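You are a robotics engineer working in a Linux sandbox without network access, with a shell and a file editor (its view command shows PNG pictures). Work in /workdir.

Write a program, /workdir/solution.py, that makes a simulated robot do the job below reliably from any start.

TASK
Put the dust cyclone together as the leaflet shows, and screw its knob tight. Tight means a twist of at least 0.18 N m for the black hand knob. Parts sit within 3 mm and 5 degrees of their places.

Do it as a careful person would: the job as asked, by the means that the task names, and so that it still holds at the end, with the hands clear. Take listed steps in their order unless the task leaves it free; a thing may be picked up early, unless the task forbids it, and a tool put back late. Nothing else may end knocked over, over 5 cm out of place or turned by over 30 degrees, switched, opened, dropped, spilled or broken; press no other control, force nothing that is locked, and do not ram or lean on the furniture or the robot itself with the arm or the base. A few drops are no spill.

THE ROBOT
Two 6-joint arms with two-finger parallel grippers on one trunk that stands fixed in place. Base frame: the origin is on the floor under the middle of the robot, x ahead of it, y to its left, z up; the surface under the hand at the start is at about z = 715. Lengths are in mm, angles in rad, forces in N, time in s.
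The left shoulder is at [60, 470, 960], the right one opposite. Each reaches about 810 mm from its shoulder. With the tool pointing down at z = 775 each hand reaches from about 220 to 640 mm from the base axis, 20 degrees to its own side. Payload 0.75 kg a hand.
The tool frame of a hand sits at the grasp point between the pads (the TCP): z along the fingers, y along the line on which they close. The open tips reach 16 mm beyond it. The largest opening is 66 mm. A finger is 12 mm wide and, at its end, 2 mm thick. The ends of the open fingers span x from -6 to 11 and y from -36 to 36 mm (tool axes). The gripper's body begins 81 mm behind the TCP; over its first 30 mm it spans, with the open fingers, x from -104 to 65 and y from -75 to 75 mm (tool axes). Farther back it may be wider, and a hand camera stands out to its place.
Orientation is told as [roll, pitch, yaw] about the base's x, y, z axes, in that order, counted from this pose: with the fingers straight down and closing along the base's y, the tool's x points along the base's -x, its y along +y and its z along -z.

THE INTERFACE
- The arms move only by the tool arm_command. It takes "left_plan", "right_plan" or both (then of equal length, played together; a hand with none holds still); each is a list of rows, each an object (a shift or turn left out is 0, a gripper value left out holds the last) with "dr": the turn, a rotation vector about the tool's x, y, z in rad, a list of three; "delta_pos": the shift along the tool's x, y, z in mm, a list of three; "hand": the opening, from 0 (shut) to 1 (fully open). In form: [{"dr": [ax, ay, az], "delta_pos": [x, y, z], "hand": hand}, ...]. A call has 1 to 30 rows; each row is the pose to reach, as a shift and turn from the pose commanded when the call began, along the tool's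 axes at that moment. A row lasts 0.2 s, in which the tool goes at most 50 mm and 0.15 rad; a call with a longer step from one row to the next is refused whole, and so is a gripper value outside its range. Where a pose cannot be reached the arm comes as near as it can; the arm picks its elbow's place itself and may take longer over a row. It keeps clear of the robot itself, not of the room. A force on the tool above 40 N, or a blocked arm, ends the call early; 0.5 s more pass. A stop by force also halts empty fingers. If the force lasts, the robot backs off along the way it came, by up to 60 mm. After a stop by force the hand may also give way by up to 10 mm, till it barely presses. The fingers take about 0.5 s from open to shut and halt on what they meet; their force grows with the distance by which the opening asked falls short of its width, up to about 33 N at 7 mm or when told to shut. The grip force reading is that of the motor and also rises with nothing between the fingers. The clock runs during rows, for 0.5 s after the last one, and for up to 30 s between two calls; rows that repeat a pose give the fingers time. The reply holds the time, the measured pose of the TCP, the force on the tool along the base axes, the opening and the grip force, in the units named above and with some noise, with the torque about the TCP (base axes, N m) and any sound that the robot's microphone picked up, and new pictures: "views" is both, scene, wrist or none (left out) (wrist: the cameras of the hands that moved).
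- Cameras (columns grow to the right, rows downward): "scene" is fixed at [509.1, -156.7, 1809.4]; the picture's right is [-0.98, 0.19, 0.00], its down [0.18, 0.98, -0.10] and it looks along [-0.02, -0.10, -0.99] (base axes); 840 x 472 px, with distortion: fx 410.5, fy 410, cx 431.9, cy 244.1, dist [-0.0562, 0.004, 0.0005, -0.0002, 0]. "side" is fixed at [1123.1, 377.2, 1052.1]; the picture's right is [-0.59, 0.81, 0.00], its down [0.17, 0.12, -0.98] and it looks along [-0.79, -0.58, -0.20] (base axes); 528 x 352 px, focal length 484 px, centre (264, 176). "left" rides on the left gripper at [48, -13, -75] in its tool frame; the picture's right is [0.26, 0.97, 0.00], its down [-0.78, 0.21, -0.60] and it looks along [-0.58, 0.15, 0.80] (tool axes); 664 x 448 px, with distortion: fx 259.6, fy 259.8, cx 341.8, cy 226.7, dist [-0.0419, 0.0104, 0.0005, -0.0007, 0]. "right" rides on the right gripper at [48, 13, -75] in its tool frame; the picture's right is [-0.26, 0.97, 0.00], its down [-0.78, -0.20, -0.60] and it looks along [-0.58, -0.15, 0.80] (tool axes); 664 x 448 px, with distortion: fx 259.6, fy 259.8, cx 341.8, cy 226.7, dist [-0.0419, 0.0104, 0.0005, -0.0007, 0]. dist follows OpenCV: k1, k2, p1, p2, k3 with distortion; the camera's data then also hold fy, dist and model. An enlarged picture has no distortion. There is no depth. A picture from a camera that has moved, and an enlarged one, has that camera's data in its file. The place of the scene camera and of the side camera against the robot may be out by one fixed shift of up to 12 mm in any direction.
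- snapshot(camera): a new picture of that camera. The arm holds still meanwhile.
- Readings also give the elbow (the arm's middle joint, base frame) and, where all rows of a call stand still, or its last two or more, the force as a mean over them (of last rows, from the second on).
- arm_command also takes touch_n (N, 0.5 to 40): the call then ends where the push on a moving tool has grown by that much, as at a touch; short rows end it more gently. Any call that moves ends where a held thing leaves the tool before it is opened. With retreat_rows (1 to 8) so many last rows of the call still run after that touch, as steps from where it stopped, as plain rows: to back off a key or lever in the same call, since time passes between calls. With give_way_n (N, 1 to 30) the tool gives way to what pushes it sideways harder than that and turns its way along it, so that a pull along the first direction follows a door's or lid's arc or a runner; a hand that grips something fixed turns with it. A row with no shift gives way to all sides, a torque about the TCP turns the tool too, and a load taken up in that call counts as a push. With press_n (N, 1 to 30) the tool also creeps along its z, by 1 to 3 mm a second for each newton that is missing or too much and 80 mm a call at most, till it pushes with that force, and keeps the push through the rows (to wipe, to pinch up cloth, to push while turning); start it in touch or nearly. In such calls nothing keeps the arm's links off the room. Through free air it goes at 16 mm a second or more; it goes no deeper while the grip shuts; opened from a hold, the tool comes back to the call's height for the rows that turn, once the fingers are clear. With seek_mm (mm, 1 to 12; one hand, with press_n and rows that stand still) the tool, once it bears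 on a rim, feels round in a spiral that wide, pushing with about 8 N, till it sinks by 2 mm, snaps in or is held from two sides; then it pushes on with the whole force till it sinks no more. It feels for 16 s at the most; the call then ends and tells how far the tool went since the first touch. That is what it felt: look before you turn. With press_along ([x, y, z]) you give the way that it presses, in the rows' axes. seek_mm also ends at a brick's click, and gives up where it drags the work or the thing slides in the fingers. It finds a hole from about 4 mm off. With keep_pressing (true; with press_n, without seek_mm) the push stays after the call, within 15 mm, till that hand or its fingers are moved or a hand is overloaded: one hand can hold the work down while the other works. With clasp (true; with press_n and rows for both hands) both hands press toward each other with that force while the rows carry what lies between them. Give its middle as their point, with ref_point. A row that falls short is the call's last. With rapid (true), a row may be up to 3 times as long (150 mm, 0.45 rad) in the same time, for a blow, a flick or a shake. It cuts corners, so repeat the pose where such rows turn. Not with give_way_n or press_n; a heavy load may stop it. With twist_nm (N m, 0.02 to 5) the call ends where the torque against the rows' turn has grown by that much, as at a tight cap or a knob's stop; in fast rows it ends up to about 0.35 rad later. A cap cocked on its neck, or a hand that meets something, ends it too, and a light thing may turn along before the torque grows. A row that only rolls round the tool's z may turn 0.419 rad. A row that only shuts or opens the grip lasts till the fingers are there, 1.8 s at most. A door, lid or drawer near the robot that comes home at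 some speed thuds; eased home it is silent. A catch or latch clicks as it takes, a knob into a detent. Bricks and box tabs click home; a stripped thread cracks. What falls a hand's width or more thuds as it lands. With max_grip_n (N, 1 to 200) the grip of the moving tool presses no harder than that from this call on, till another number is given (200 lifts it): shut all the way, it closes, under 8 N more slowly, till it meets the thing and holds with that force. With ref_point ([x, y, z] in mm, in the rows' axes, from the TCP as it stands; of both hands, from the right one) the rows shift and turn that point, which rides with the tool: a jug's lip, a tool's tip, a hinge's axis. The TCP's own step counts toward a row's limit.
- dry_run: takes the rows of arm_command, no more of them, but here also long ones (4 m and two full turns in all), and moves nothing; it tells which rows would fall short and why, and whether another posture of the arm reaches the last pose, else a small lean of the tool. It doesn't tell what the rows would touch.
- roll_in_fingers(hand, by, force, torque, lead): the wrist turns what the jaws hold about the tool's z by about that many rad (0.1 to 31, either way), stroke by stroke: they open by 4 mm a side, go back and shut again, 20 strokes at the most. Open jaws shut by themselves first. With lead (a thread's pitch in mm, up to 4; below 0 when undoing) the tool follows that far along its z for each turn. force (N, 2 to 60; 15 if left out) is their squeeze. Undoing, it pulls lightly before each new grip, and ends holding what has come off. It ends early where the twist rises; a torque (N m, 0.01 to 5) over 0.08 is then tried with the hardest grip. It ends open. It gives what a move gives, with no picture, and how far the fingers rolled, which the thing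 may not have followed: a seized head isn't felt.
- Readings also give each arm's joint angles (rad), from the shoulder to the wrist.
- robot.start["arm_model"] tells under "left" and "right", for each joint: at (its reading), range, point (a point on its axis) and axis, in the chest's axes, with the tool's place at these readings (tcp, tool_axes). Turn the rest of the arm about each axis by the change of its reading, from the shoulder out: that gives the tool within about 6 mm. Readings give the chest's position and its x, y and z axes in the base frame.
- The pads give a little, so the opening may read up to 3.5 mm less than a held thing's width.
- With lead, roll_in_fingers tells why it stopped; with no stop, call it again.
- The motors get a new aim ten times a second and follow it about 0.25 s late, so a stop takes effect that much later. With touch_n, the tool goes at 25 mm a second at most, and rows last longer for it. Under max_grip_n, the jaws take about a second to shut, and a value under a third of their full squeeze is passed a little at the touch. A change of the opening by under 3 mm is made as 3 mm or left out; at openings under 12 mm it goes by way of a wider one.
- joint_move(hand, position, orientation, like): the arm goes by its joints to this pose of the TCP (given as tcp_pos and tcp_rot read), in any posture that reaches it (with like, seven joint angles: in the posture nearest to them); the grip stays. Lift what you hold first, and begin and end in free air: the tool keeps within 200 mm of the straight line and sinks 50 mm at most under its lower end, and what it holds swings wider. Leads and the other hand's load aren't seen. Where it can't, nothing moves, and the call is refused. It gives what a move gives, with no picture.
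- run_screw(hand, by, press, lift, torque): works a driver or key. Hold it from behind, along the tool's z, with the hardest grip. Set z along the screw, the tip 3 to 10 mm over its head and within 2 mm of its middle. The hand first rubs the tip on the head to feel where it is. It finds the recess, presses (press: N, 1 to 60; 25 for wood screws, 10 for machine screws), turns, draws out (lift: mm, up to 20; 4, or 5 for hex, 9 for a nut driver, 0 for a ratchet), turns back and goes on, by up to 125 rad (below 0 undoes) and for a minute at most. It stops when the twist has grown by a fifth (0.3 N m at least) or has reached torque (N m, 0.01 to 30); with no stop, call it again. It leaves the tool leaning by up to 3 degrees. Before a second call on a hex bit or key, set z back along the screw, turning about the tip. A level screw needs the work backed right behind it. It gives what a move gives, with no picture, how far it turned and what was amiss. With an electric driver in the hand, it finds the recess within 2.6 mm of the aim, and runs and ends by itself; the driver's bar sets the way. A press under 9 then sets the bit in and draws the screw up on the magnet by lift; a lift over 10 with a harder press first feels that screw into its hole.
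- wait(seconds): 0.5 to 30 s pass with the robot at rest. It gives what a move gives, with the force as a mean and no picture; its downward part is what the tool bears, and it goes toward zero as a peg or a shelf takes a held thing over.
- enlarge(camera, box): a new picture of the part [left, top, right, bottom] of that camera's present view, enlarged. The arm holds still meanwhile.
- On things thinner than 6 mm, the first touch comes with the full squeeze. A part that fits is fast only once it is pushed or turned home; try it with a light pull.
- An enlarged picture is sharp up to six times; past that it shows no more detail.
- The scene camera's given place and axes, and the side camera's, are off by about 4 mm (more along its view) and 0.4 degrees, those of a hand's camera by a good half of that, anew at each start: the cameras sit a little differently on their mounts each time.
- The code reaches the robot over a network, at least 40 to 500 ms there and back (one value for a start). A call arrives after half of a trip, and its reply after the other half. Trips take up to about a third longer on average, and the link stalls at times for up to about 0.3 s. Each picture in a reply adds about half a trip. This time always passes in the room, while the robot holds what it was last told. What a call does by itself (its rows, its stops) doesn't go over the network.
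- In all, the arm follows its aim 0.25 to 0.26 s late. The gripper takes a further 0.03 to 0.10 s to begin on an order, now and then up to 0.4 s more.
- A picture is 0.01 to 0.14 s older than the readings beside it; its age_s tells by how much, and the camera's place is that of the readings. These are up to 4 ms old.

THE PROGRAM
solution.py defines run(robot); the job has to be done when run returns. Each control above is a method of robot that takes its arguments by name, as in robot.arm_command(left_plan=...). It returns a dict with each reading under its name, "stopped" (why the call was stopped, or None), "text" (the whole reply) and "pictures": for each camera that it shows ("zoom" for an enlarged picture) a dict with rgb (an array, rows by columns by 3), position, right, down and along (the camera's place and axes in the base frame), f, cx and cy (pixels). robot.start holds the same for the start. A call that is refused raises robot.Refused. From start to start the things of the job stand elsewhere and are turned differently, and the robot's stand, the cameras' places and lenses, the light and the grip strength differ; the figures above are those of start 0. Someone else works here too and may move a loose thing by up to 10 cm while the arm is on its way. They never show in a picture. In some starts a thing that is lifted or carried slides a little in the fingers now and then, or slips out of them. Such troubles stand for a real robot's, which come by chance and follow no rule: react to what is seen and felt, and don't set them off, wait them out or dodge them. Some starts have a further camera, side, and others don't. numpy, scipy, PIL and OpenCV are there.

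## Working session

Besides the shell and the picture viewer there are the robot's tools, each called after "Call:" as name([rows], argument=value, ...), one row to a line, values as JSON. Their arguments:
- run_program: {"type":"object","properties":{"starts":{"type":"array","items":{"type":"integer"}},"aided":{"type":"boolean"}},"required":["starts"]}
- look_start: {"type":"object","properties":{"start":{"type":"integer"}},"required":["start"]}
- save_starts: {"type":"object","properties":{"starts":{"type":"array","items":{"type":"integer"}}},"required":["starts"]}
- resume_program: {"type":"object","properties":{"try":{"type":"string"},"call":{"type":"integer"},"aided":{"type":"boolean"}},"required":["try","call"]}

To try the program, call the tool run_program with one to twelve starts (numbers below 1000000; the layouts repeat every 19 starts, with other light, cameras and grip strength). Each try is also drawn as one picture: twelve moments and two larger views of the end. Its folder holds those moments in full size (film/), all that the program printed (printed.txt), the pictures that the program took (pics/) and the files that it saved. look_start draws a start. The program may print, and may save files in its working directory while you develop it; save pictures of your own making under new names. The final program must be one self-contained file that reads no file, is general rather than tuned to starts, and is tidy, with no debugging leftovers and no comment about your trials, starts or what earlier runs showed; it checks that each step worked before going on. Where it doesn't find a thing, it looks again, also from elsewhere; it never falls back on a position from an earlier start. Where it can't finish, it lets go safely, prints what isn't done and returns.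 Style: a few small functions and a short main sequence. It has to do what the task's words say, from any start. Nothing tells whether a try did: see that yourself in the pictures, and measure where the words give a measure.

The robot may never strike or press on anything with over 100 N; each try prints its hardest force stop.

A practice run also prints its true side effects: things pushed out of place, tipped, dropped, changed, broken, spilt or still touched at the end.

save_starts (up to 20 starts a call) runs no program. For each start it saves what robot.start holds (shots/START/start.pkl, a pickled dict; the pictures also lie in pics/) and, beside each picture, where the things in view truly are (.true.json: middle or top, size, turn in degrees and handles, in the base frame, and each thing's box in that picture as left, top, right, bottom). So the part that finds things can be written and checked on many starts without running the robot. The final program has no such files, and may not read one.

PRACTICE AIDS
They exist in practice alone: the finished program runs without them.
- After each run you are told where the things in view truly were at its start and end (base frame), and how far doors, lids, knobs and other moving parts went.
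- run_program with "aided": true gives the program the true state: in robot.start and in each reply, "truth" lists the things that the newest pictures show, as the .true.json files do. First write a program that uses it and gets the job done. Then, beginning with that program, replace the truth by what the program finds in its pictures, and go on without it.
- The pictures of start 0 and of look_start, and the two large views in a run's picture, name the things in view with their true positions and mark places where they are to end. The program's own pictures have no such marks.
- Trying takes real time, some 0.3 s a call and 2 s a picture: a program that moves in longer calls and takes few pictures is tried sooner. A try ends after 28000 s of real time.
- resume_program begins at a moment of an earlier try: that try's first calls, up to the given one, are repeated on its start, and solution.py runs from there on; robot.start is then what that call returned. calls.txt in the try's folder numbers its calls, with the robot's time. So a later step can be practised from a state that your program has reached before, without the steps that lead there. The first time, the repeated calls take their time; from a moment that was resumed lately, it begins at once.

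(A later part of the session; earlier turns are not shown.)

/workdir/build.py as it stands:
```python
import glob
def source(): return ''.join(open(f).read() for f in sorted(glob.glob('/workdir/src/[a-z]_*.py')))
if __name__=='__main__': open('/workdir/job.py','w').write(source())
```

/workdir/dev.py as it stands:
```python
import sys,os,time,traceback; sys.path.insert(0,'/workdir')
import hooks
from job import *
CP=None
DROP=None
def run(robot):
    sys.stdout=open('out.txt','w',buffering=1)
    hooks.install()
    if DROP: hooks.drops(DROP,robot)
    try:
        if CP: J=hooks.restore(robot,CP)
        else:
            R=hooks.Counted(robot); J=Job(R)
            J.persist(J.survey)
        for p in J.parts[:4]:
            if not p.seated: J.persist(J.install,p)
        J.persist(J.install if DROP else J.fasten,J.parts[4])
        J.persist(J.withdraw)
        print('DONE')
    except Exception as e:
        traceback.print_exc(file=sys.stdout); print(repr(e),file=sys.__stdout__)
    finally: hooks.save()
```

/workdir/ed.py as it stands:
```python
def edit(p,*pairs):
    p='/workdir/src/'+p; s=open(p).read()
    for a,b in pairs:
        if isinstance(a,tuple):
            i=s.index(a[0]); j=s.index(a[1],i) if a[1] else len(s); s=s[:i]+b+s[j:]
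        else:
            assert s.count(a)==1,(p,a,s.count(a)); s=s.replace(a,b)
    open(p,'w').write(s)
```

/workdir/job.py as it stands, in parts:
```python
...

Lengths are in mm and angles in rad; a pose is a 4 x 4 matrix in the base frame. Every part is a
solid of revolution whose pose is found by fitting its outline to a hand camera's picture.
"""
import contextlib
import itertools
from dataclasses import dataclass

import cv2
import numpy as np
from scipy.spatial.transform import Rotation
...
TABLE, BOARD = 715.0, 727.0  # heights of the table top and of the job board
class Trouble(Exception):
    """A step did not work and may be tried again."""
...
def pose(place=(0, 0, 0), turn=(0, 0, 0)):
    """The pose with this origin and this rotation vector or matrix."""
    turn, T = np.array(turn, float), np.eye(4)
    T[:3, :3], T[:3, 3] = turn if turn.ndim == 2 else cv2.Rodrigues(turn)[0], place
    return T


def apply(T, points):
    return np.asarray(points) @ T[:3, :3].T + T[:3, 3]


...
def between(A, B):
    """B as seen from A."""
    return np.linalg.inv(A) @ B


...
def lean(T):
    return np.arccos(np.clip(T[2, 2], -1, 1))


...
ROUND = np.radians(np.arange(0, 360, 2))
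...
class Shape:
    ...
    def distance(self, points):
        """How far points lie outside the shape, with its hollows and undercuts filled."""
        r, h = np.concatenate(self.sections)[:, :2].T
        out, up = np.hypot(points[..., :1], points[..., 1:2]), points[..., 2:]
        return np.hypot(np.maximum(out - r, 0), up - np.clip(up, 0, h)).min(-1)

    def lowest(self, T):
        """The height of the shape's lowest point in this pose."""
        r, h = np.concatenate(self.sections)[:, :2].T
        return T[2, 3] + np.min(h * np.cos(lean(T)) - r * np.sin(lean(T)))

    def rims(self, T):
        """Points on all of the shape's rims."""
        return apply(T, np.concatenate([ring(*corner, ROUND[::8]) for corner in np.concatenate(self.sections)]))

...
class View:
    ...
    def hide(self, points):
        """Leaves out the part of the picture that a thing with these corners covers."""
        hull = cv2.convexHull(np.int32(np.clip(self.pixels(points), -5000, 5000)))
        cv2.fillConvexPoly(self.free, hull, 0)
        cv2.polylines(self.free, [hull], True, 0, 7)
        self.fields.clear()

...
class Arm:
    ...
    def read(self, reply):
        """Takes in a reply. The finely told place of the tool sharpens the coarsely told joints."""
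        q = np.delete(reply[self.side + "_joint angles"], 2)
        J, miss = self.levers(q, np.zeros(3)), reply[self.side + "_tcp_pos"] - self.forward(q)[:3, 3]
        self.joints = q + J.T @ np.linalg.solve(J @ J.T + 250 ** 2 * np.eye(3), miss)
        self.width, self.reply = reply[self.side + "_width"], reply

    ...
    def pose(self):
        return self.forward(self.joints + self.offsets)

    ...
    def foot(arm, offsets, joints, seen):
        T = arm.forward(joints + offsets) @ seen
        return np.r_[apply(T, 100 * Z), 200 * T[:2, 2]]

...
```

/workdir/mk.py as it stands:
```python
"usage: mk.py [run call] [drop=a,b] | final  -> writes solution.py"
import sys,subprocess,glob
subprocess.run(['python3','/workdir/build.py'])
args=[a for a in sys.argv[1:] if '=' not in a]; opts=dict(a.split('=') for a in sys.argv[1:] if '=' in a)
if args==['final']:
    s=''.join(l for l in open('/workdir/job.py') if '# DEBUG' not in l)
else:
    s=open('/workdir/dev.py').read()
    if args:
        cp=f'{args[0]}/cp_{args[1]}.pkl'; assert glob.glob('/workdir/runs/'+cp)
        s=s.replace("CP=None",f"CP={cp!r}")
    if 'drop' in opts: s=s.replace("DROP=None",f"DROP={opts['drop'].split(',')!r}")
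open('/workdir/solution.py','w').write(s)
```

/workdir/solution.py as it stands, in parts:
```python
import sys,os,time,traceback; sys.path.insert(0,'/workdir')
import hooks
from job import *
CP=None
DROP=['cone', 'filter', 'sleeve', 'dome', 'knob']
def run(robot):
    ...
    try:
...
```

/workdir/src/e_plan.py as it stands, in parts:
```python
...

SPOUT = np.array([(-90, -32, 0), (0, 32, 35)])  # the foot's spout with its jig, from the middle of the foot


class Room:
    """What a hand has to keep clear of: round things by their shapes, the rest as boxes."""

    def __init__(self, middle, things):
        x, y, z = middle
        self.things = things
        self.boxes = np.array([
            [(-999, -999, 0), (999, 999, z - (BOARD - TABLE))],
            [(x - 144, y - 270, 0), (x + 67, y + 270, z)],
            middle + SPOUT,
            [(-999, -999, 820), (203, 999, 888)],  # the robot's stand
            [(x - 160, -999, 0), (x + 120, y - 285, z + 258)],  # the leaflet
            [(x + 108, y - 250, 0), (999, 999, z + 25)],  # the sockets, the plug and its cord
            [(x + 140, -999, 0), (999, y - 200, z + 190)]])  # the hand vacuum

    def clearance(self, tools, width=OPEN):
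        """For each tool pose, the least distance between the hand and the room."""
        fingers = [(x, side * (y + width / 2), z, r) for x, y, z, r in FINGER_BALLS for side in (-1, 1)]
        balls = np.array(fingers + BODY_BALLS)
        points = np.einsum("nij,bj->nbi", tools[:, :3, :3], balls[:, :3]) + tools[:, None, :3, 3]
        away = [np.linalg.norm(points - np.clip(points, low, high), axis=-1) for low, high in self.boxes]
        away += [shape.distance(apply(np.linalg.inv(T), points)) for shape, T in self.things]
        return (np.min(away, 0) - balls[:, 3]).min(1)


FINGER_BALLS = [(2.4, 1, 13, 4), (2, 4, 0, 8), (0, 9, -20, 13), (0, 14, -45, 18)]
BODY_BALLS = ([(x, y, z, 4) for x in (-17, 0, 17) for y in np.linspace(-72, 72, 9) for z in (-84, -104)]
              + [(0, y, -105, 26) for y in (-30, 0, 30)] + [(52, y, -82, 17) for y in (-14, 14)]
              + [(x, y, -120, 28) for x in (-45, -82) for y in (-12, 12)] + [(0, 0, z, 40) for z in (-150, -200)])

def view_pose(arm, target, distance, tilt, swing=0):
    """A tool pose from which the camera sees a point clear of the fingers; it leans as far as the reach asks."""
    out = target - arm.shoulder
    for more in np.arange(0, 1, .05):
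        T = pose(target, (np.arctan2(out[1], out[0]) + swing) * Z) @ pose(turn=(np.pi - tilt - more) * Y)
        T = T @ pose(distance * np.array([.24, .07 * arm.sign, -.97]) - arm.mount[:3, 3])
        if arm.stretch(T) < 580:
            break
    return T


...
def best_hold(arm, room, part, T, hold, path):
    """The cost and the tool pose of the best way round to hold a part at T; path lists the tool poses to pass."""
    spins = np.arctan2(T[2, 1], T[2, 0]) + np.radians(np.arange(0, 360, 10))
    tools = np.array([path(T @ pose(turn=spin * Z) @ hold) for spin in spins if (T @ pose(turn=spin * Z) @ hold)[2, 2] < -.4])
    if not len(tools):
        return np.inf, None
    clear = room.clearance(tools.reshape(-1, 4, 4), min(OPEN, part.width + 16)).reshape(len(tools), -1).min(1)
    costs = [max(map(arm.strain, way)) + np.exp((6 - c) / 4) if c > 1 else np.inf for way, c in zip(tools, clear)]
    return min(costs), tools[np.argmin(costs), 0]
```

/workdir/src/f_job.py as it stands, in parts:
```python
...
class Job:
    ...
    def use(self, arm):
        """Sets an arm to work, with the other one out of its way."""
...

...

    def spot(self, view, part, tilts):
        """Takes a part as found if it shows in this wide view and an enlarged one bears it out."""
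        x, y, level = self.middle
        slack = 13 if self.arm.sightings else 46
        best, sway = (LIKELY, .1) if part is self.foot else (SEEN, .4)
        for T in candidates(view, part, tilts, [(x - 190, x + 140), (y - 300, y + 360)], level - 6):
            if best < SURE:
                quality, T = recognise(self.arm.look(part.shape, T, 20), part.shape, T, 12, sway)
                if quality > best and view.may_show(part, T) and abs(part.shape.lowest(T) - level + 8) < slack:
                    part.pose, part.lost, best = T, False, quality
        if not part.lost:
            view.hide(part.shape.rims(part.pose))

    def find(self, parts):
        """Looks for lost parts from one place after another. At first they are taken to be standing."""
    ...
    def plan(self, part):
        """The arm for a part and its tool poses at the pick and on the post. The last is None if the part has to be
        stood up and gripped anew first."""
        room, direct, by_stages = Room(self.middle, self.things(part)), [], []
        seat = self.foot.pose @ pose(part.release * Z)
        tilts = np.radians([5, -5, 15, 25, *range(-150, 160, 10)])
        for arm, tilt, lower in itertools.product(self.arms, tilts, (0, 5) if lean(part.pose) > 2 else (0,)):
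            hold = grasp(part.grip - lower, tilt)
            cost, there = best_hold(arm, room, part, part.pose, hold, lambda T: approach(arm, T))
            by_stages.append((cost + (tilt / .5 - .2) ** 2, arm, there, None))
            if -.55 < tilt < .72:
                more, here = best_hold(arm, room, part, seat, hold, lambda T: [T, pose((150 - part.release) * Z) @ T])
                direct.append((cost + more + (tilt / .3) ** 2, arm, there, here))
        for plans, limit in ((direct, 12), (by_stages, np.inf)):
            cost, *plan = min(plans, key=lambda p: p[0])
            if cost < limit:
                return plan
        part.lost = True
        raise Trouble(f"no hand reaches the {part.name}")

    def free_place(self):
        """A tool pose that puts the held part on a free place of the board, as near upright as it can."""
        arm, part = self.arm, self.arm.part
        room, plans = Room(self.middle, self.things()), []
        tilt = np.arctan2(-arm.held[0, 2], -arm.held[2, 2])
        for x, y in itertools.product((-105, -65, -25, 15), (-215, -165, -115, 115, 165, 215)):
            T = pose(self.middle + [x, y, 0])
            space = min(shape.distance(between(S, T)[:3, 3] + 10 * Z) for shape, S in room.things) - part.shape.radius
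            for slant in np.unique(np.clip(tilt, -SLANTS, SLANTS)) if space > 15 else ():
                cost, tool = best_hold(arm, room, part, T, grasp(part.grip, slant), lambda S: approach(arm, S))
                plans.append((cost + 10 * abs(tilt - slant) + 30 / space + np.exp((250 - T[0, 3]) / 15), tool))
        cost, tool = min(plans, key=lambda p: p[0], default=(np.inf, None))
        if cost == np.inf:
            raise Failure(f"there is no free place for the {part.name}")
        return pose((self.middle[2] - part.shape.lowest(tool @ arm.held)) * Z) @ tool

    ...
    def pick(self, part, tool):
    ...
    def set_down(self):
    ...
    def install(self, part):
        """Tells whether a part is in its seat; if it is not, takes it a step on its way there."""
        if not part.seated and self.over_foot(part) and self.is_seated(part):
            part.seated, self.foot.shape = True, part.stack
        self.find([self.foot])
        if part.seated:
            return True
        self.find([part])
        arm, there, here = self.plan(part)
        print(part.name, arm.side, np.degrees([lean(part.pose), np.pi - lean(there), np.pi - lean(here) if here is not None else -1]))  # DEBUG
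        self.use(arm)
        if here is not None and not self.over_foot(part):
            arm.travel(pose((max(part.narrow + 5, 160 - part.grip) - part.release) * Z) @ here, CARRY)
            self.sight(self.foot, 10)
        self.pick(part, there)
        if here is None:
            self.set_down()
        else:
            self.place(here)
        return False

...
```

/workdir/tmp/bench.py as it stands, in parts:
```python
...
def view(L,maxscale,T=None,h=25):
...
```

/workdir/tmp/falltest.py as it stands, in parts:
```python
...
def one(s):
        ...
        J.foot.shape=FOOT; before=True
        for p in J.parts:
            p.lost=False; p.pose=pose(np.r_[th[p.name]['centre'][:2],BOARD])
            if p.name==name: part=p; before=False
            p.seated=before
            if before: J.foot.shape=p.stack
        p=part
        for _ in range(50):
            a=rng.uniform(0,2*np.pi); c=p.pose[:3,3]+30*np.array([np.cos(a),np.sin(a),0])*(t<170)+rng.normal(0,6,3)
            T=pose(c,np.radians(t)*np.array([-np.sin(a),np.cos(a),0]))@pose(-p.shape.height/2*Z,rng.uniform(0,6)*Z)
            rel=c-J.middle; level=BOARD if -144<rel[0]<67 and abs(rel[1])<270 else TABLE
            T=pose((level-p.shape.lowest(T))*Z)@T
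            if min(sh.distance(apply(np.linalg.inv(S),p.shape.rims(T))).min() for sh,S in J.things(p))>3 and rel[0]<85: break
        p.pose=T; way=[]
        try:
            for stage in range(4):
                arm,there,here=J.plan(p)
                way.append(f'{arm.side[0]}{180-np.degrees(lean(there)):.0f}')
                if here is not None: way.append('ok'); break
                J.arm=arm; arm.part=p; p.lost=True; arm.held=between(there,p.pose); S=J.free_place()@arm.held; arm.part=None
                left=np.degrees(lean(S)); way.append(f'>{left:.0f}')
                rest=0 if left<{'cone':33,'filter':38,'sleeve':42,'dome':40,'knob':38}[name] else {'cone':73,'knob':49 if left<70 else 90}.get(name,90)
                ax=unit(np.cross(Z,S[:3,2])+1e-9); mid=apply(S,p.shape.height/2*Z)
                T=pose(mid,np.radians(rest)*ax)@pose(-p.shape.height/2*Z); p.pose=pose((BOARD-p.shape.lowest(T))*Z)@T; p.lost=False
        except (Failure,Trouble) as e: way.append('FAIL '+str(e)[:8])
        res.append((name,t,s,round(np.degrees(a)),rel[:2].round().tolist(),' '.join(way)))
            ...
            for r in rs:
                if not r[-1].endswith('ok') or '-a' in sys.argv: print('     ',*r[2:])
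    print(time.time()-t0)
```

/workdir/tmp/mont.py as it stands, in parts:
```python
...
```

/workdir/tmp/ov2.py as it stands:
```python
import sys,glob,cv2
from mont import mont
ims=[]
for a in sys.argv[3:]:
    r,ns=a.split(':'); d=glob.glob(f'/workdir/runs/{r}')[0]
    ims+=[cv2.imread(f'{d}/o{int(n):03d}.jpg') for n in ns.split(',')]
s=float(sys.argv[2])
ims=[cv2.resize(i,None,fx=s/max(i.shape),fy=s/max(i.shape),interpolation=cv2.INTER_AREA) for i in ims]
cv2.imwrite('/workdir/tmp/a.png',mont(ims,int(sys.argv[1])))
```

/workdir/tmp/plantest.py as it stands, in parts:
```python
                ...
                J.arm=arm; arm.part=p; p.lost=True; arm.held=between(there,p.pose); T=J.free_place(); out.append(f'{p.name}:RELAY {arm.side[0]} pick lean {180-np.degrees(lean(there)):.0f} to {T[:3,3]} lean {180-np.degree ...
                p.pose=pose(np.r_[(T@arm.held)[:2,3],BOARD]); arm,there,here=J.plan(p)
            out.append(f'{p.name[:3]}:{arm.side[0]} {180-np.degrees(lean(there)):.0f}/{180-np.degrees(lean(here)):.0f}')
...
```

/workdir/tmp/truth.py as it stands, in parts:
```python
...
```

View /workdir/tmp/a.png

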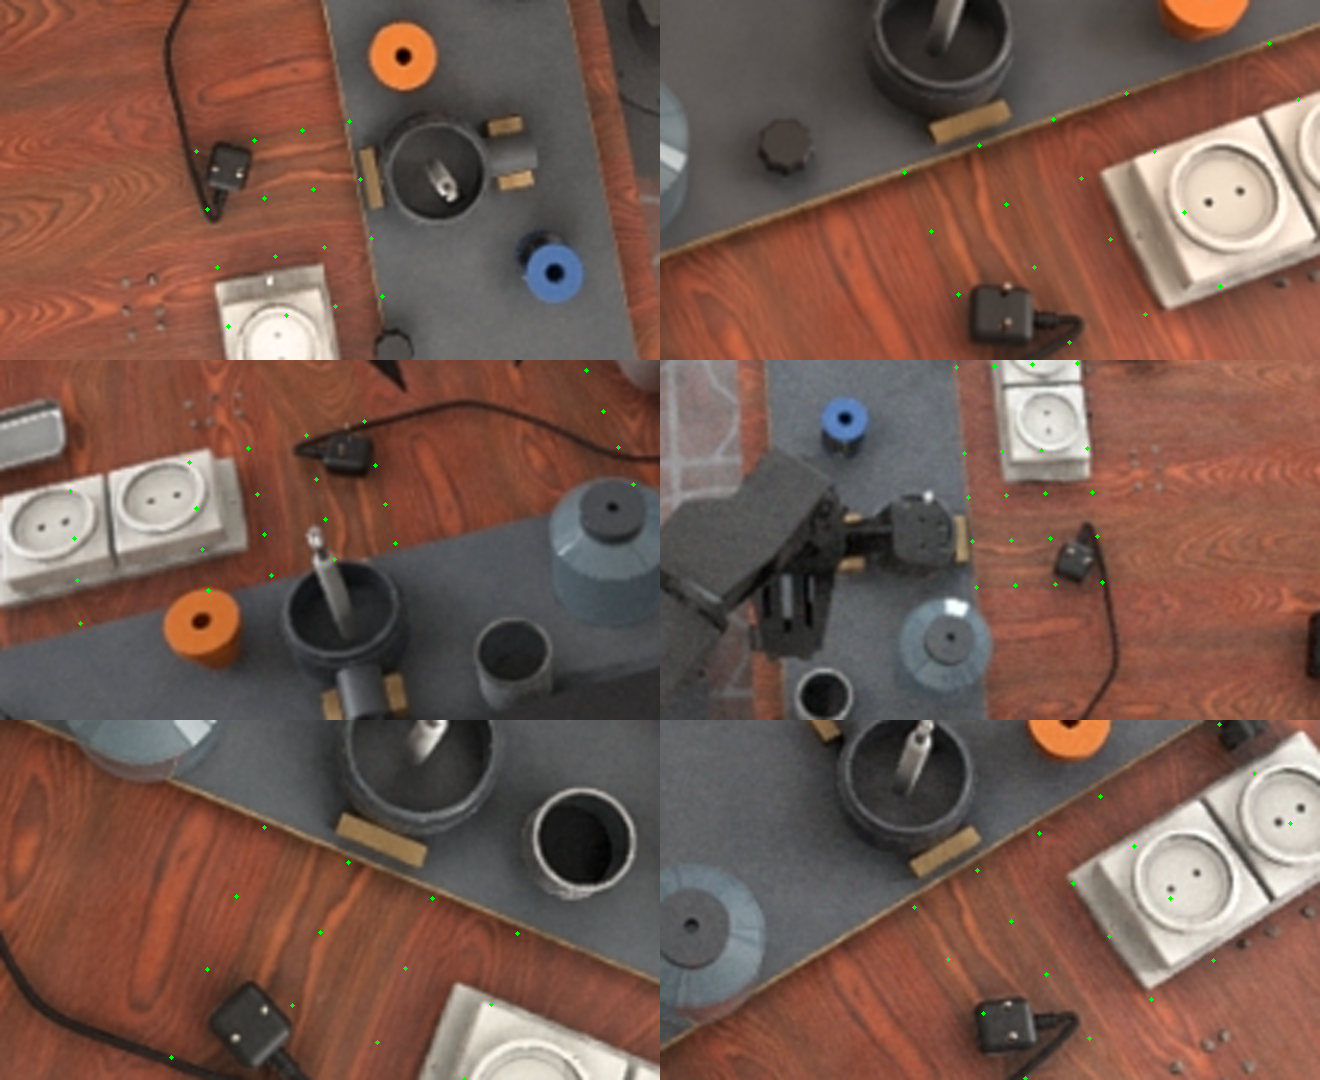

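```bash
cd /workdir; rm -rf src_old5; cp -r src src_old5; python3 - <<'E'
from ed import edit
edit('e_plan.py',
(('SPOUT = np.array','class Room:'),'''# Boxes, by their corners as seen from the middle of the foot.
DECK = np.array([(-144, -270, -99), (67, 270, 0)])  # the job board
SPOUT = np.array([(-90, -32, 0), (0, 32, 35)])  # the foot's spout with its jig
FIXTURES = [DECK, SPOUT,
            [(-999, -999, -99), (999, 999, TABLE - BOARD)],
            [(-160, -999, -99), (120, -285, 258)],  # the leaflet
            [(108, 48, -99), (999, 999, 25)],  # the sockets
            [(148, -999, -99), (999, 999, 27)],  # the plug and its cord
            [(140, -999, -99), (999, -200, 190)]]  # the hand vacuum
STAND = [(-999, -999, 820), (203, 999, 888)]  # the robot's own, in the base frame


'''),
(('        x, y, z = middle\n','    def clearance'),'''        self.things, self.boxes = things, np.array([*(middle + FIXTURES), STAND])

'''),
(('    spins = np.arctan2','    if not len(tools)'),'''    grips = [T @ pose(turn=spin * Z) @ hold for spin in np.arctan2(T[2, 1], T[2, 0]) + ROUND[::5]]
    tools = np.array([path(grip) for grip in grips if grip[2, 2] < -.4])
'''),
(('\n\nFINGER_BALLS = [','\n\ndef view_pose'),''),
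('''in the base frame

''','''in the base frame

# The hand as balls (x, y, z, radius) in the tool frame; a finger's y counts from half the opening.
FINGER_BALLS = [(2.4, 1, 13, 4), (2, 4, 0, 8), (0, 9, -20, 13), (0, 14, -45, 18)]
BODY_BALLS = ([(x, y, z, 4) for x in (-17, 0, 17) for y in np.linspace(-72, 72, 9) for z in (-84, -104)]
              + [(0, y, -105, 26) for y in (-30, 0, 30)] + [(52, y, -82, 17) for y in (-14, 14)]
              + [(x, y, -120, 28) for x in (-45, -82) for y in (-12, 12)] + [(0, 0, z, 40) for z in (-150, -200)])

'''))
edit('f_job.py',
('''        if not part.lost:
            view.hide(part.shape.rims(part.pose))
''','''        if not part.lost:
            part.pose = self.grounded(part, view.camera[:3, 3])
            view.hide(part.shape.rims(part.pose))
'''),
('''    def spot(self, view''','''    def grounded(self, part, eye):
        """A part's pose, drawn toward the eye that saw it as far as it seemed sunk into the board or the table."""
        middle = apply(part.pose, part.shape.height / 2 * Z)
        on_board = (np.abs(middle - self.middle - DECK.mean(0)) < np.ptp(DECK, axis=0) / 2)[:2].all()
        sunk = (BOARD if on_board else TABLE) - part.shape.lowest(part.pose)
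        return pose((eye - middle) * max(sunk, 0) / (eye - middle)[2]) @ part.pose if self.arm.sightings else part.pose

    def spot(self, view'''),
('''        part.lost = True
        raise Trouble(f"no hand reaches the {part.name}")

''','''        return None

    def neighbour(self, part):
        """The loose part that stands nearest to this one, if it is near enough to be in a hand's way."""
        others = [p for p in self.parts if not (p.lost or p.seated or p is part)]
        spaces = [p.shape.distance(apply(np.linalg.inv(p.pose), part.shape.rims(part.pose))).min() for p in others]
        return others[np.argmin(spaces)] if min(spaces, default=np.inf) < 50 else None

    def make_room(self, part):
        """For a part that no hand can get at: it is looked for anew, and its neighbour is set aside."""
        other, part.lost = self.neighbour(part), True
        self.find([part])
        plan = other and not self.plan(part) and self.plan(other)
        if plan:
            self.use(plan[0])
            self.pick(other, plan[1])
            self.set_down()

'''),
('''        arm, there, here = self.plan(part)
''','''        plan = self.plan(part)
        if not plan:
            self.make_room(part)
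            raise Trouble(f"no hand could get at the {part.name}")
        arm, there, here = plan
'''),
('''        """The arm for a part and its tool poses at the pick and on the post. The last is None if the part has to be
        stood up and gripped anew first."""''','''        """The arm for a part and its tool poses at the pick and on the post, if a hand can get at it. The last pose
        is None if the part has to be stood up and gripped anew first."""'''))
E
python3 build.py; sed -n 1,45p src/e_plan.py
```

```text
# ---------------------------------------------------------------- planning

# Boxes, by their corners as seen from the middle of the foot.
DECK = np.array([(-144, -270, -99), (67, 270, 0)])  # the job board
SPOUT = np.array([(-90, -32, 0), (0, 32, 35)])  # the foot's spout with its jig
FIXTURES = [DECK, SPOUT,
            [(-999, -999, -99), (999, 999, TABLE - BOARD)],
            [(-160, -999, -99), (120, -285, 258)],  # the leaflet
            [(108, 48, -99), (999, 999, 25)],  # the sockets
            [(148, -999, -99), (999, 999, 27)],  # the plug and its cord
            [(140, -999, -99), (999, -200, 190)]]  # the hand vacuum
STAND = [(-999, -999, 820), (203, 999, 888)]  # the robot's own, in the base frame

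# The hand as balls (x, y, z, radius) in the tool frame; a finger's y counts from half the opening.
FINGER_BALLS = [(2.4, 1, 13, 4), (2, 4, 0, 8), (0, 9, -20, 13), (0, 14, -45, 18)]
BODY_BALLS = ([(x, y, z, 4) for x in (-17, 0, 17) for y in np.linspace(-72, 72, 9) for z in (-84, -104)]
              + [(0, y, -105, 26) for y in (-30, 0, 30)] + [(52, y, -82, 17) for y in (-14, 14)]
              + [(x, y, -120, 28) for x in (-45, -82) for y in (-12, 12)] + [(0, 0, z, 40) for z in (-150, -200)])


class Room:
    """What a hand has to keep clear of: round things by their shapes, the rest as boxes."""

    def __init__(self, middle, things):
        self.things, self.boxes = things, np.array([*(middle + FIXTURES), STAND])

    def clearance(self, tools, width=OPEN):
        """For each tool pose, the least distance between the hand and the room."""
        fingers = [(x, side * (y + width / 2), z, r) for x, y, z, r in FINGER_BALLS for side in (-1, 1)]
        balls = np.array(fingers + BODY_BALLS)
        points = np.einsum("nij,bj->nbi", tools[:, :3, :3], balls[:, :3]) + tools[:, None, :3, 3]
        away = [np.linalg.norm(points - np.clip(points, low, high), axis=-1) for low, high in self.boxes]
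        away += [shape.distance(apply(np.linalg.inv(T), points)) for shape, T in self.things]
        return (np.min(away, 0) - balls[:, 3]).min(1)


def view_pose(arm, target, distance, tilt, swing=0):
    """A tool pose from which the camera sees a point clear of the fingers; it leans as far as the reach asks."""
    out = target - arm.shoulder
    for more in np.arange(0, 1, .05):
        T = pose(target, (np.arctan2(out[1], out[0]) + swing) * Z) @ pose(turn=(np.pi - tilt - more) * Y)
        T = T @ pose(distance * np.array([.24, .07 * arm.sign, -.97]) - arm.mount[:3, 3])
        if arm.stretch(T) < 580:
```

```bash
cd /workdir; grep -n 'no hand reaches' -B7 runs/034_start77/out.txt | cut -c1-200 | head -70; grep -n 'calib foot' runs/034_start77/out.txt | tail -1
```

```text
127-  fingers (0,) 52.6 33.3 t 282.4
128-  [53] locate cone q=0.91 at [351.9 159.  763.6] tilt [-0.3 -0.6] moved [-0.3 -0.1  0.5] in tool [ 8.4  0.5 48.6] 0.0s
129-Trying again: the left arm was stopped in row 6 (left hand): the held thing left the tool.
130-CHECKPOINT  call 161 t 286.6
131-  move left to [ 337.   151.5 1020.2] within 30 miss [-0.2  0.9 -2.5] calls 1 t 295.7
132-  candidates cone 4 [[333.0, 164.0, 737.0], [291.0, 141.0, 737.0], [308.0, 177.0, 727.0], [314.0, 145.0, 727.0], [288.0, 167.0, 737.0]] 4.1s
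133-  [54] recog cone q=0.92 at [331.6 161.9 741.9] tilt [-54.1   8. ] moved [-1.  -2.   4.7] in tool [-22.7   8.1 275.2] 0.1s
134:Trying again: no hand reaches the cone.
135-CHECKPOINT  call 168 t 295.7
136-  move left to [ 331.4  148.1 1020.4] within 30 miss [-0.5  0.5 -1.9] calls 1 t 304.0
137-  candidates cone 4 [[333.0, 163.0, 737.0], [292.0, 142.0, 737.0], [315.0, 143.0, 727.0], [310.0, 177.0, 727.0], [287.0, 167.0, 737.0]] 3.8s
138-  [55] recog cone q=0.93 at [331.6 161.9 742. ] tilt [-54.1   8. ] moved [-1.  -1.6  4.9] in tool [-41.5  12.2 273.8] 0.1s
139:Trying again: no hand reaches the cone.
140-CHECKPOINT  call 172 t 304.0
141-  move left to [ 331.4  148.1 1020.4] within 30 miss [ 0.  -0.8 -2.1] calls 1 t 311.9
142-  candidates cone 4 [[332.0, 163.0, 737.0], [291.0, 140.0, 737.0], [316.0, 145.0, 727.0], [309.0, 177.0, 727.0], [300.0, 116.0, 737.0]] 3.8s
143-  [56] recog cone q=0.93 at [331.6 161.8 741.7] tilt [-54.1   8. ] moved [-0.1 -1.4  4.6] in tool [-39.4  14.  273.6] 0.1s
144:Trying again: no hand reaches the cone.
145-CHECKPOINT  call 176 t 311.9
146-  move left to [ 331.4  148.  1020.4] within 30 miss [-0.1 -0.1  0.1] calls 1 t 319.6
147-  candidates cone 4 [[333.0, 164.0, 737.0], [317.0, 146.0, 727.0], [292.0, 146.0, 737.0], [295.0, 187.0, 737.0], [301.0, 127.0, 737.0]] 4.5s
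148-  [57] recog cone q=0.92 at [331.7 161.7 741.6] tilt [-54.1   8. ] moved [-0.8 -1.8  4.4] in tool [-38.   12.6 276.6] 0.1s
149:Trying again: no hand reaches the cone.
49:  calib foot [423.3  28.4 725.3] [array([-1.2, -0. ,  0. ,  3.2,  0.1, -3.5]), array([ 0.4,  0.2,  0.4, -1.6, -0.3,  3.3])] res [array([0.7, 0.9, 0.5]), array([0.9, 0.3, 0.5])]
```

```bash
cd /workdir; sed -n 95,175p runs/034_start77/out.txt | cut -c1-190; cd tmp; python3 ov2.py 3 430 034_start77:54,57,58,59,60,61 2>&1 | tail -3
```

```text
CHECKPOINT  call 114 t 196.0
  move left to [407.2 206.4 912. ] within 15 miss [-2.6  1.4 -2.9] calls 1 t 200.2
  move left to [ 351.8  201.9 1015.6] within 30 miss [-0.3  0.2 -0. ] calls 1 t 204.0
  candidates cone 4 [[405.0, 208.0, 719.0], [396.0, 192.0, 727.0], [415.0, 208.0, 763.0], [438.0, 217.0, 737.0], [456.0, -258.0, 737.0]] 3.3s
  [44] recog cone q=0.96 at [402.8 208.  726.2] tilt [ 0.3 -0.1] moved [-2.4 -0.1  6.8] in tool [-37.6  15.6 291.7] 0.1s
cone left [ 0.3  9.7 10. ]
  move left to [423.7  28.  920.5] within 4 miss [ 0.6 -2.1  1.4] calls 1 t 214.7
  [45] locate foot q=0.64 at [423.3  28.3 725.3] tilt [0. 0.] moved [-0.  -0.3  0. ] in tool [ 37.6   1.2 192.5] 0.3s
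  move left to [393.8 205.9 835.6] within 4 miss [-0.6 -0.4 -1.5] calls 1 t 222.7
  [46] recog cone q=0.12 at [420.6 216.1 728.9] tilt [-0.4 -1.7] moved [17.8  8.1  2.7] in tool [-11.3   3.5 106.5] 0.1s
Trying again: the cone is no longer where it was.
CHECKPOINT  call 129 t 224.3
  move left to [392.9 206.3 912. ] within 15 miss [-1.9 -0.2 -2.6] calls 1 t 226.3
  move left to [ 350.9  202.8 1016.1] within 30 miss [-0.1  1.1 -0.3] calls 1 t 230.1
  candidates cone 4 [[366.0, 138.0, 727.0], [372.0, 165.0, 727.0], [346.0, 164.0, 727.0], [385.0, 145.0, 737.0], [566.0, 289.0, 737.0]] 3.8s
  [47] recog cone q=0.62 at [364.3 145.4 730.3] tilt [-9.9 14. ] moved [-1.8  7.1  3.8] in tool [-14.3 -54.5 286.9] 0.1s
cone left [17.4  7.6 10. ]
  move left to [424.   32.3 919.7] within 4 miss [ 2.1 -1.7  2.3] calls 1 t 243.6
  [48] locate foot q=0.64 at [425.9  29.7 725.4] tilt [-0. -0.] moved [2.6 1.4 0.1] in tool [-34.2   2.9 193.3] 0.7s
  move left to [355.2 162.  838.2] within 4 miss [-0.7 -0.8 -1.2] calls 1 t 254.0
  [49] recog cone q=0.96 at [356.7 155.4 725.7] tilt [ 0.4 -0.2] moved [-7.6 10.  -4.6] in tool [  7.2   2.9 109.9] 1.9s
Trying again: the cone lies otherwise than it seemed.
CHECKPOINT  call 143 t 255.1
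  move left to [353.9 161.8 912. ] within 15 miss [-1.1  0.9 -2.9] calls 1 t 258.9
cone left [ 0.5  9.9 10. ]
  move left to [426.4  29.2 920.7] within 4 miss [ 0.1 -0.7 -2.7] calls 1 t 265.5
  [50] locate foot q=0.64 at [423.4  28.4 725.3] tilt [0. 0.] moved [-2.6 -1.3 -0.1] in tool [ 34.   -1.9 189.1] 0.5s
  move left to [357.7 164.9 835.1] within 4 miss [-0.1 -1.6  1. ] calls 1 t 273.7
  [51] recog cone q=0.96 at [356.2 156.5 725.6] tilt [ 0.3 -0.2] moved [-0.5  1.1 -0.1] in tool [ 11.    0.2 108.9] 0.1s
  move left to [356.7 160.1 801.5] within 2 miss [ 2.  -0.2 -0.1] calls 1 t 276.9
  [52] recog cone q=0.94 at [356.4 156.4 725.7] tilt [ 0.3 -0.2] moved [ 0.3 -0.1  0.1] in tool [ 9.  -0.5 74.9] 0.1s
  move left to [356.7 155.6 775.9] within 1.5 miss [-0.5 -0.3 -0.9] calls 3 t 280.6
  fingers (0,) 52.6 33.3 t 282.4
  [53] locate cone q=0.91 at [351.9 159.  763.6] tilt [-0.3 -0.6] moved [-0.3 -0.1  0.5] in tool [ 8.4  0.5 48.6] 0.0s
Trying again: the left arm was stopped in row 6 (left hand): the held thing left the tool.
CHECKPOINT  call 161 t 286.6
  move left to [ 337.   151.5 1020.2] within 30 miss [-0.2  0.9 -2.5] calls 1 t 295.7
  candidates cone 4 [[333.0, 164.0, 737.0], [291.0, 141.0, 737.0], [308.0, 177.0, 727.0], [314.0, 145.0, 727.0], [288.0, 167.0, 737.0]] 4.1s
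  [54] recog cone q=0.92 at [331.6 161.9 741.9] tilt [-54.1   8. ] moved [-1.  -2.   4.7] in tool [-22.7   8.1 275.2] 0.1s
Trying again: no hand reaches the cone.
CHECKPOINT  call 168 t 295.7
  move left to [ 331.4  148.1 1020.4] within 30 miss [-0.5  0.5 -1.9] calls 1 t 304.0
  candidates cone 4 [[333.0, 163.0, 737.0], [292.0, 142.0, 737.0], [315.0, 143.0, 727.0], [310.0, 177.0, 727.0], [287.0, 167.0, 737.0]] 3.8s
  [55] recog cone q=0.93 at [331.6 161.9 742. ] tilt [-54.1   8. ] moved [-1.  -1.6  4.9] in tool [-41.5  12.2 273.8] 0.1s
Trying again: no hand reaches the cone.
CHECKPOINT  call 172 t 304.0
  move left to [ 331.4  148.1 1020.4] within 30 miss [ 0.  -0.8 -2.1] calls 1 t 311.9
  candidates cone 4 [[332.0, 163.0, 737.0], [291.0, 140.0, 737.0], [316.0, 145.0, 727.0], [309.0, 177.0, 727.0], [300.0, 116.0, 737.0]] 3.8s
  [56] recog cone q=0.93 at [331.6 161.8 741.7] tilt [-54.1   8. ] moved [-0.1 -1.4  4.6] in tool [-39.4  14.  273.6] 0.1s
Trying again: no hand reaches the cone.
CHECKPOINT  call 176 t 311.9
  move left to [ 331.4  148.  1020.4] within 30 miss [-0.1 -0.1  0.1] calls 1 t 319.6
  candidates cone 4 [[333.0, 164.0, 737.0], [317.0, 146.0, 727.0], [292.0, 146.0, 737.0], [295.0, 187.0, 737.0], [301.0, 127.0, 737.0]] 4.5s
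  [57] recog cone q=0.92 at [331.7 161.7 741.6] tilt [-54.1   8. ] moved [-0.8 -1.8  4.4] in tool [-38.   12.6 276.6] 0.1s
Trying again: no hand reaches the cone.
CHECKPOINT  call 180 t 319.6
  move left to [ 331.4  147.9 1020.4] within 30 miss [-0.4 -0.4 -0.1] calls 1 t 328.0
  candidates cone 4 [[333.0, 163.0, 737.0], [292.0, 140.0, 737.0], [317.0, 143.0, 727.0], [308.0, 176.0, 727.0], [295.0, 187.0, 737.0]] 4.1s
  [58] recog cone q=0.93 at [331.6 161.7 741.9] tilt [-54.1   8. ] moved [-1.  -1.7  4.7] in tool [-40.5  13.5 274.9] 0.1s
cone left [ 72.6  38.2 -57.3]
  move left to [294.2 123.4 808.4] within 4 miss [ 1.9 -0.1  0. ] calls 1 t 339.0
  [59] recog cone q=0.91 at [331.8 162.1 741. ] tilt [-54.1   8. ] moved [ 0.2  0.4 -0.9] in tool [-35.    0.4  76.1] 0.1s
  move left to [295.3 144.8 780.8] within 2 miss [ 0.2  0.1 -1.4] calls 3 t 343.9
  [60] recog cone q=0.94 at [331.7 162.3 740.9] tilt [-54.1   8. ] moved [-0.   0.2 -0.1] in tool [-36.3   1.   41.7] 0.1s
  move left to [296.  161.1 760.3] within 1.5 miss [-0.1 -1.   0.6] calls 2 t 347.2
  fingers (0,) 52.6 33.4 t 348.9
  [61] locate cone q=0.92 at [330.3 163.  780.1] tilt [-54.3   6.9] moved [-0.2  0.   0.6] in tool [-36.9   0.3  17.2] 0.1s
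  move left to [294.6 161.2 966. ] within 15 miss [-0.1  1.2 -0.7] calls 1 t 354.1
  move left to [401.6 202.5 797.2] within 4 miss [-3.1 -1.  -0. ] calls 1 t 363.6
  [62] locate cone q=0.96 at [401.2 206.4 756.3] tilt [ -6.3 -21. ] moved [ 0.1 -0.2 -0.3] in tool [-37.    0.1  17.4] 0.1s
  move left to [401.6 202.5 778.6] within 2 miss [ 0.9 -1.5  0.4] calls 2 t 366.3
CHECKPOINT  call 207 t 371.1
  move left to [402.5 200.8 912. ] within 15 miss [-0.8  0.1 -1.2] calls 1 t 372.8
  move left to [ 351.4  201.1 1015.8] within 30 miss [-0.2  1.4 -1. ] calls 1 t 379.4
  candidates cone 4 [[407.0, 206.0, 719.0], [386.0, 215.0, 737.0], [417.0, 208.0, 763.0], [439.0, 216.0, 737.0], [387.0, 192.0, 737.0]] 3.2s
  [63] recog cone q=0.96 at [404.8 206.8 725.9] tilt [ 0.  -0.1] moved [-2.   1.1  6.6] in tool [-43.1  12.3 291.3] 0.1s
cone left [ 0.1 10.  10. ]
  move left to [423.8  27.9 920.6] within 4 miss [-0.8 -1.7  0.5] calls 1 t 390.1
  [64] locate foot q=0.65 at [423.4  28.5 725.4] tilt [0. 0.] moved [-0.   0.2  0.1] in tool [ 35.7   2.  192.1] 0.3s
  move left to [395.3 204.2 835.2] within 4 miss [ 0.5 -1.8  0.7] calls 1 t 398.2
  [65] recog cone q=0.98 at [405.2 206.9 725.5] tilt [-0.1 -0.1] moved [ 0.5  0.1 -0.4] in tool [  8.8   1.8 107.8] 0.1s
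```

View /workdir/tmp/a.png

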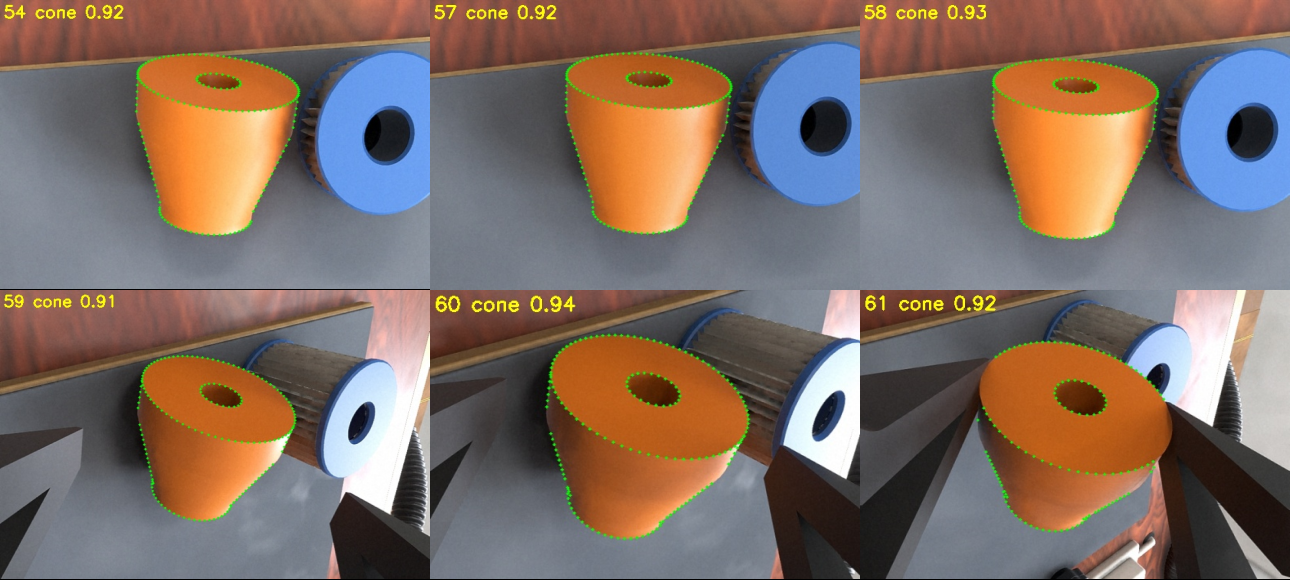

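```bash
cd /workdir; python3 - <<'E'
from ed import edit
edit('f_job.py',
(('''        return None

    def neighbour''','    def free_place'),'''        return None

    def next_move(self, part):
        """The part to move and the plan for it: this one or, if it is hemmed in, a neighbour that is set aside."""
        spaces = {p: p.shape.distance(apply(np.linalg.inv(p.pose), part.shape.rims(part.pose))).min()
                  for p in self.parts if not (p.lost or p.seated)}
        for other in sorted(spaces, key=lambda p: (p is not part, spaces[p])):
            plan = spaces[other] < 50 and self.plan(other)
            if plan:
                return other, plan[0], plan[1], plan[2] if other is part else None
        part.lost = True
        raise Trouble(f"no hand gets at the {part.name}")

'''),
(('''        plan = self.plan(part)
        if not plan:''','        print(part.name, arm.side'),'''        part, arm, there, here = self.next_move(part)
'''),
(('    def grounded(self','    def spot(self'),'''    def grounded(self, part, eye):
        """A part's pose, drawn toward the eye that saw it by as much as it seemed sunk into the board or the table."""
        middle = apply(part.pose, part.shape.height / 2 * Z)
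        on_board = (np.abs(middle - self.middle - DECK.mean(0)) < np.ptp(DECK, axis=0) / 2)[:2].all()
        sunk = self.middle[2] + (0 if on_board else TABLE - BOARD) - part.shape.lowest(part.pose)
        return pose((eye - middle) * max(sunk, 0) / (eye - middle)[2]) @ part.pose

'''),
('''            part.pose = self.grounded(part, view.camera[:3, 3])
            view.hide(part.shape.rims(part.pose))
''','''            view.hide(part.shape.rims(part.pose))
            if self.arm.sightings:
                part.pose = self.grounded(part, view.camera[:3, 3])
'''))
s=open('tmp/falltest.py').read()
s=s.replace('''            for stage in range(4):
                arm,there,here=J.plan(p)
''','''            for stage in range(6):
                o,arm,there,here=J.next_move(p)
                if o is not p:
                    J.arm=arm; arm.part=o; o.lost=True; arm.held=between(there,o.pose); S=J.free_place()@arm.held; arm.part=None
                    way.append(f'[{o.name} aside {np.degrees(lean(S)):.0f}]'); o.pose=pose(np.r_[S[:2,3],BOARD]); o.lost=False; continue
''').replace("c=p.pose[:3,3]+30*","c=p.pose[:3,3]+rng.uniform(25,60)*").replace("if not r[-1].endswith('ok') or","if not r[-1].endswith('ok') or '[' in r[-1] or").replace('Pool(2)','Pool(4)')
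open('tmp/falltest.py','w').write(s)
s=open('tmp/plantest.py').read().replace('arm,there,here=J.plan(p)','_,arm,there,here=J.next_move(p)')
open('tmp/plantest.py','w').write(s)
E
python3 build.py; nproc; timeout 560 python3 tmp/falltest.py -v
```

```text
2
cone 73 ok 18 of 19 direct 5
      0 309 [18.0, -124.0] [dome aside 0] r12 >23 r15 ok
      10 344 [85.0, 219.0] FAIL no hand 
cone 180 ok 18 of 19 direct 0
      0 108 [9.0, -91.0] [dome aside 0] r30 >101 r12 >23 r15 ok
      11 294 [76.0, 94.0] FAIL no hand 
filter 90 ok 16 of 19 direct 5
      5 244 [-104.0, 232.0] [knob aside 0] FAIL no hand 
      6 298 [75.0, 110.0] FAIL no hand 
      13 293 [81.0, 154.0] [knob aside 0] FAIL no hand 
sleeve 90 ok 16 of 19 direct 1
      5 245 [-112.0, -162.0] [dome aside 0] [dome aside 0] [dome aside 0] [dome aside 0] [dome aside 0] [dome aside 0]
      6 38 [54.0, -79.0] r31 >63 r14 >43 r14 >43 r14 >43 r14 >43 r14 >43
      7 224 [-166.0, -231.0] FAIL no hand 
dome 90 ok 13 of 19 direct 1
      3 321 [56.0, -248.0] FAIL no hand 
      5 255 [-15.0, -231.0] FAIL no hand 
      9 318 [64.0, -171.0] r14 >43 r31 >43 r31 >43 r31 >43 r31 >43 r31 >43
      13 264 [-31.0, -262.0] FAIL no hand 
      14 241 [-6.0, -256.0] FAIL no hand 
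      15 275 [-21.0, -274.0] FAIL no hand 
dome 180 ok 17 of 19 direct 0
      4 188 [-64.0, -211.0] r50 >73 r14 >43 r22 >43 r22 >43 r22 >43 r22 >43
      15 27 [-30.0, -222.0] r50 >73 r14 >43 r20 >53 r14 >43 r20 >53 r14 >43
knob 49 ok 16 of 19 direct 15
      10 49 [80.0, 120.0] FAIL no hand 
      11 305 [77.0, 150.0] FAIL no hand 
      16 251 [72.0, 181.0] FAIL no hand 
knob 90 ok 16 of 19 direct 6
      1 69 [69.0, 197.0] FAIL no hand 
      2 299 [29.0, 61.0] FAIL no hand 
      18 264 [67.0, 19.0] FAIL no hand 
knob 180 ok 16 of 19 direct 0
      1 99 [67.0, 160.0] FAIL no hand 
      9 288 [68.0, 237.0] FAIL no hand 
      18 56 [82.0, 70.0] FAIL no hand 
191.6356222629547
```

```bash
cd /workdir; timeout 560 python3 tmp/plantest.py; awk 'length>120{print FILENAME": "FNR": "length}' src/*.py; python3 mk.py
```

```text
0 ['con:r 15/15', 'fil:l 5/5', 'sle:l 20/20', 'dom:r 20/20', 'kno:l 5/5'] 3.6
1 ['con:l 10/10', 'fil:l 10/10', 'sle:l 15/15', 'dom:r 20/20', 'kno:l 5/5'] 3.6
2 ['con:l 15/15', 'fil:l 15/15', 'sle:r 20/20', 'dom:r 10/10', 'kno:l 15/15'] 3.7
3 ['con:l 20/20', 'fil:l 20/20', 'sle:r 10/10', 'dom:r 10/10', 'kno:r 0/0'] 3.4
4 ['con:r 5/5', 'fil:l 40/40', 'sle:r 0/0', 'dom:r 5/5', 'kno:r 15/15'] 3.8
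5 ['con:l 5/5', 'fil:l 30/30', 'sle:r 20/20', 'dom:r 10/10', 'kno:l 5/5'] 3.4
6 ['con:l 15/15', 'fil:l 15/15', 'sle:r 25/25', 'dom:r 30/30', 'kno:l 15/15'] 4.0
7 ['con:l 0/0', 'fil:l 0/0', 'sle:r 20/20', 'dom:r 15/15', 'kno:l 0/0'] 3.8
8 ['con:r 15/15', 'fil:r 5/5', 'sle:r 0/0', 'dom:r 10/10', 'kno:l 30/30'] 3.9
9 ['cone:RELAY l pick lean 29 to [452. 200. 775.] lean 50 residual 0 q[  17.   54.   74.   46.   81. -133.]', 'cone:no hand gets at the cone', 'fil:l 25/25', 'sle:r 15/15', 'dom:r 20/20', 'kno:l 20/20'] 4.2
10 ['con:l 40/40', 'fil:r 20/20', 'sle:r 5/5', 'dom:r 0/0', 'kno:l 40/40'] 4.0
11 ['con:l 7/30', 'fil:l 15/15', 'sle:r 10/10', 'dom:r 15/15', 'kno:l 15/15'] 4.0
12 ['con:r 10/10', 'fil:l 25/25', 'sle:r 15/15', 'dom:r 5/5', 'kno:l 25/25'] 4.1
13 ['con:l 53/20', 'fil:l 20/20', 'sle:r 0/0', 'dom:r 5/5', 'kno:l 15/15'] 3.5
14 ['con:l 25/25', 'fil:l 0/25', 'sle:r 0/0', 'dom:r 10/10', 'kno:l 25/25'] 3.7
15 ['con:r 10/10', 'fil:l 15/15', 'sle:r 0/0', 'dom:r 10/10', 'kno:r 15/15'] 3.8
16 ['con:r 30/30', 'fil:l 30/30', 'sle:r 10/10', 'dom:r 10/10', 'knob:RELAY l pick lean 10 to [491. 152. 752.] lean 57 residual 43 q[  18.   60.   72.   63.   70. -127.]', 'knob:no hand gets at the knob'] 4.6
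17 ['con:l 10/10', 'fil:l 10/10', 'sle:r 5/5', 'dom:r 10/10', 'kno:l 10/10'] 4.0
18 ['con:l 10/10', 'fil:l 5/5', 'sle:l 10/10', 'dom:r 20/20', 'knob:RELAY l pick lean 52 to [441. 252. 748.] lean 60 residual 0 q[   7.   52.   93.   62.   72. -145.]', 'knob:no hand gets at the knob'] 5.0
src/f_job.py: 301: 143
src/f_job.py: 337: 250
```

```bash
cd /workdir; sed -i 's/p.pose=pose(np.r_\[(T@arm.held)\[:2,3\],BOARD\]); /&p.lost=False; /' tmp/plantest.py; python3 tmp/plantest.py 9 16 18 | cut -c1-260; grep -n 'DROP=' solution.py
```

```text
9 ['cone:RELAY l pick lean 29 to [452. 200. 775.] lean 50 residual 0 q[  17.   54.   74.   46.   81. -133.]', 'con:l 25/25', 'fil:l 25/25', 'sle:r 15/15', 'dom:r 20/20', 'kno:l 20/20'] 4.8
16 ['con:r 30/30', 'fil:l 30/30', 'sle:r 10/10', 'dom:r 10/10', 'knob:RELAY l pick lean 10 to [491. 152. 752.] lean 57 residual 43 q[  18.   60.   72.   63.   70. -127.]', 'kno:l 30/30'] 4.8
18 ['con:l 10/10', 'fil:l 5/5', 'sle:l 10/10', 'dom:r 20/20', 'knob:RELAY l pick lean 52 to [441. 252. 748.] lean 60 residual 0 q[   7.   52.   93.   62.   72. -145.]', 'kno:l 5/5'] 5.1
5:DROP=None
```

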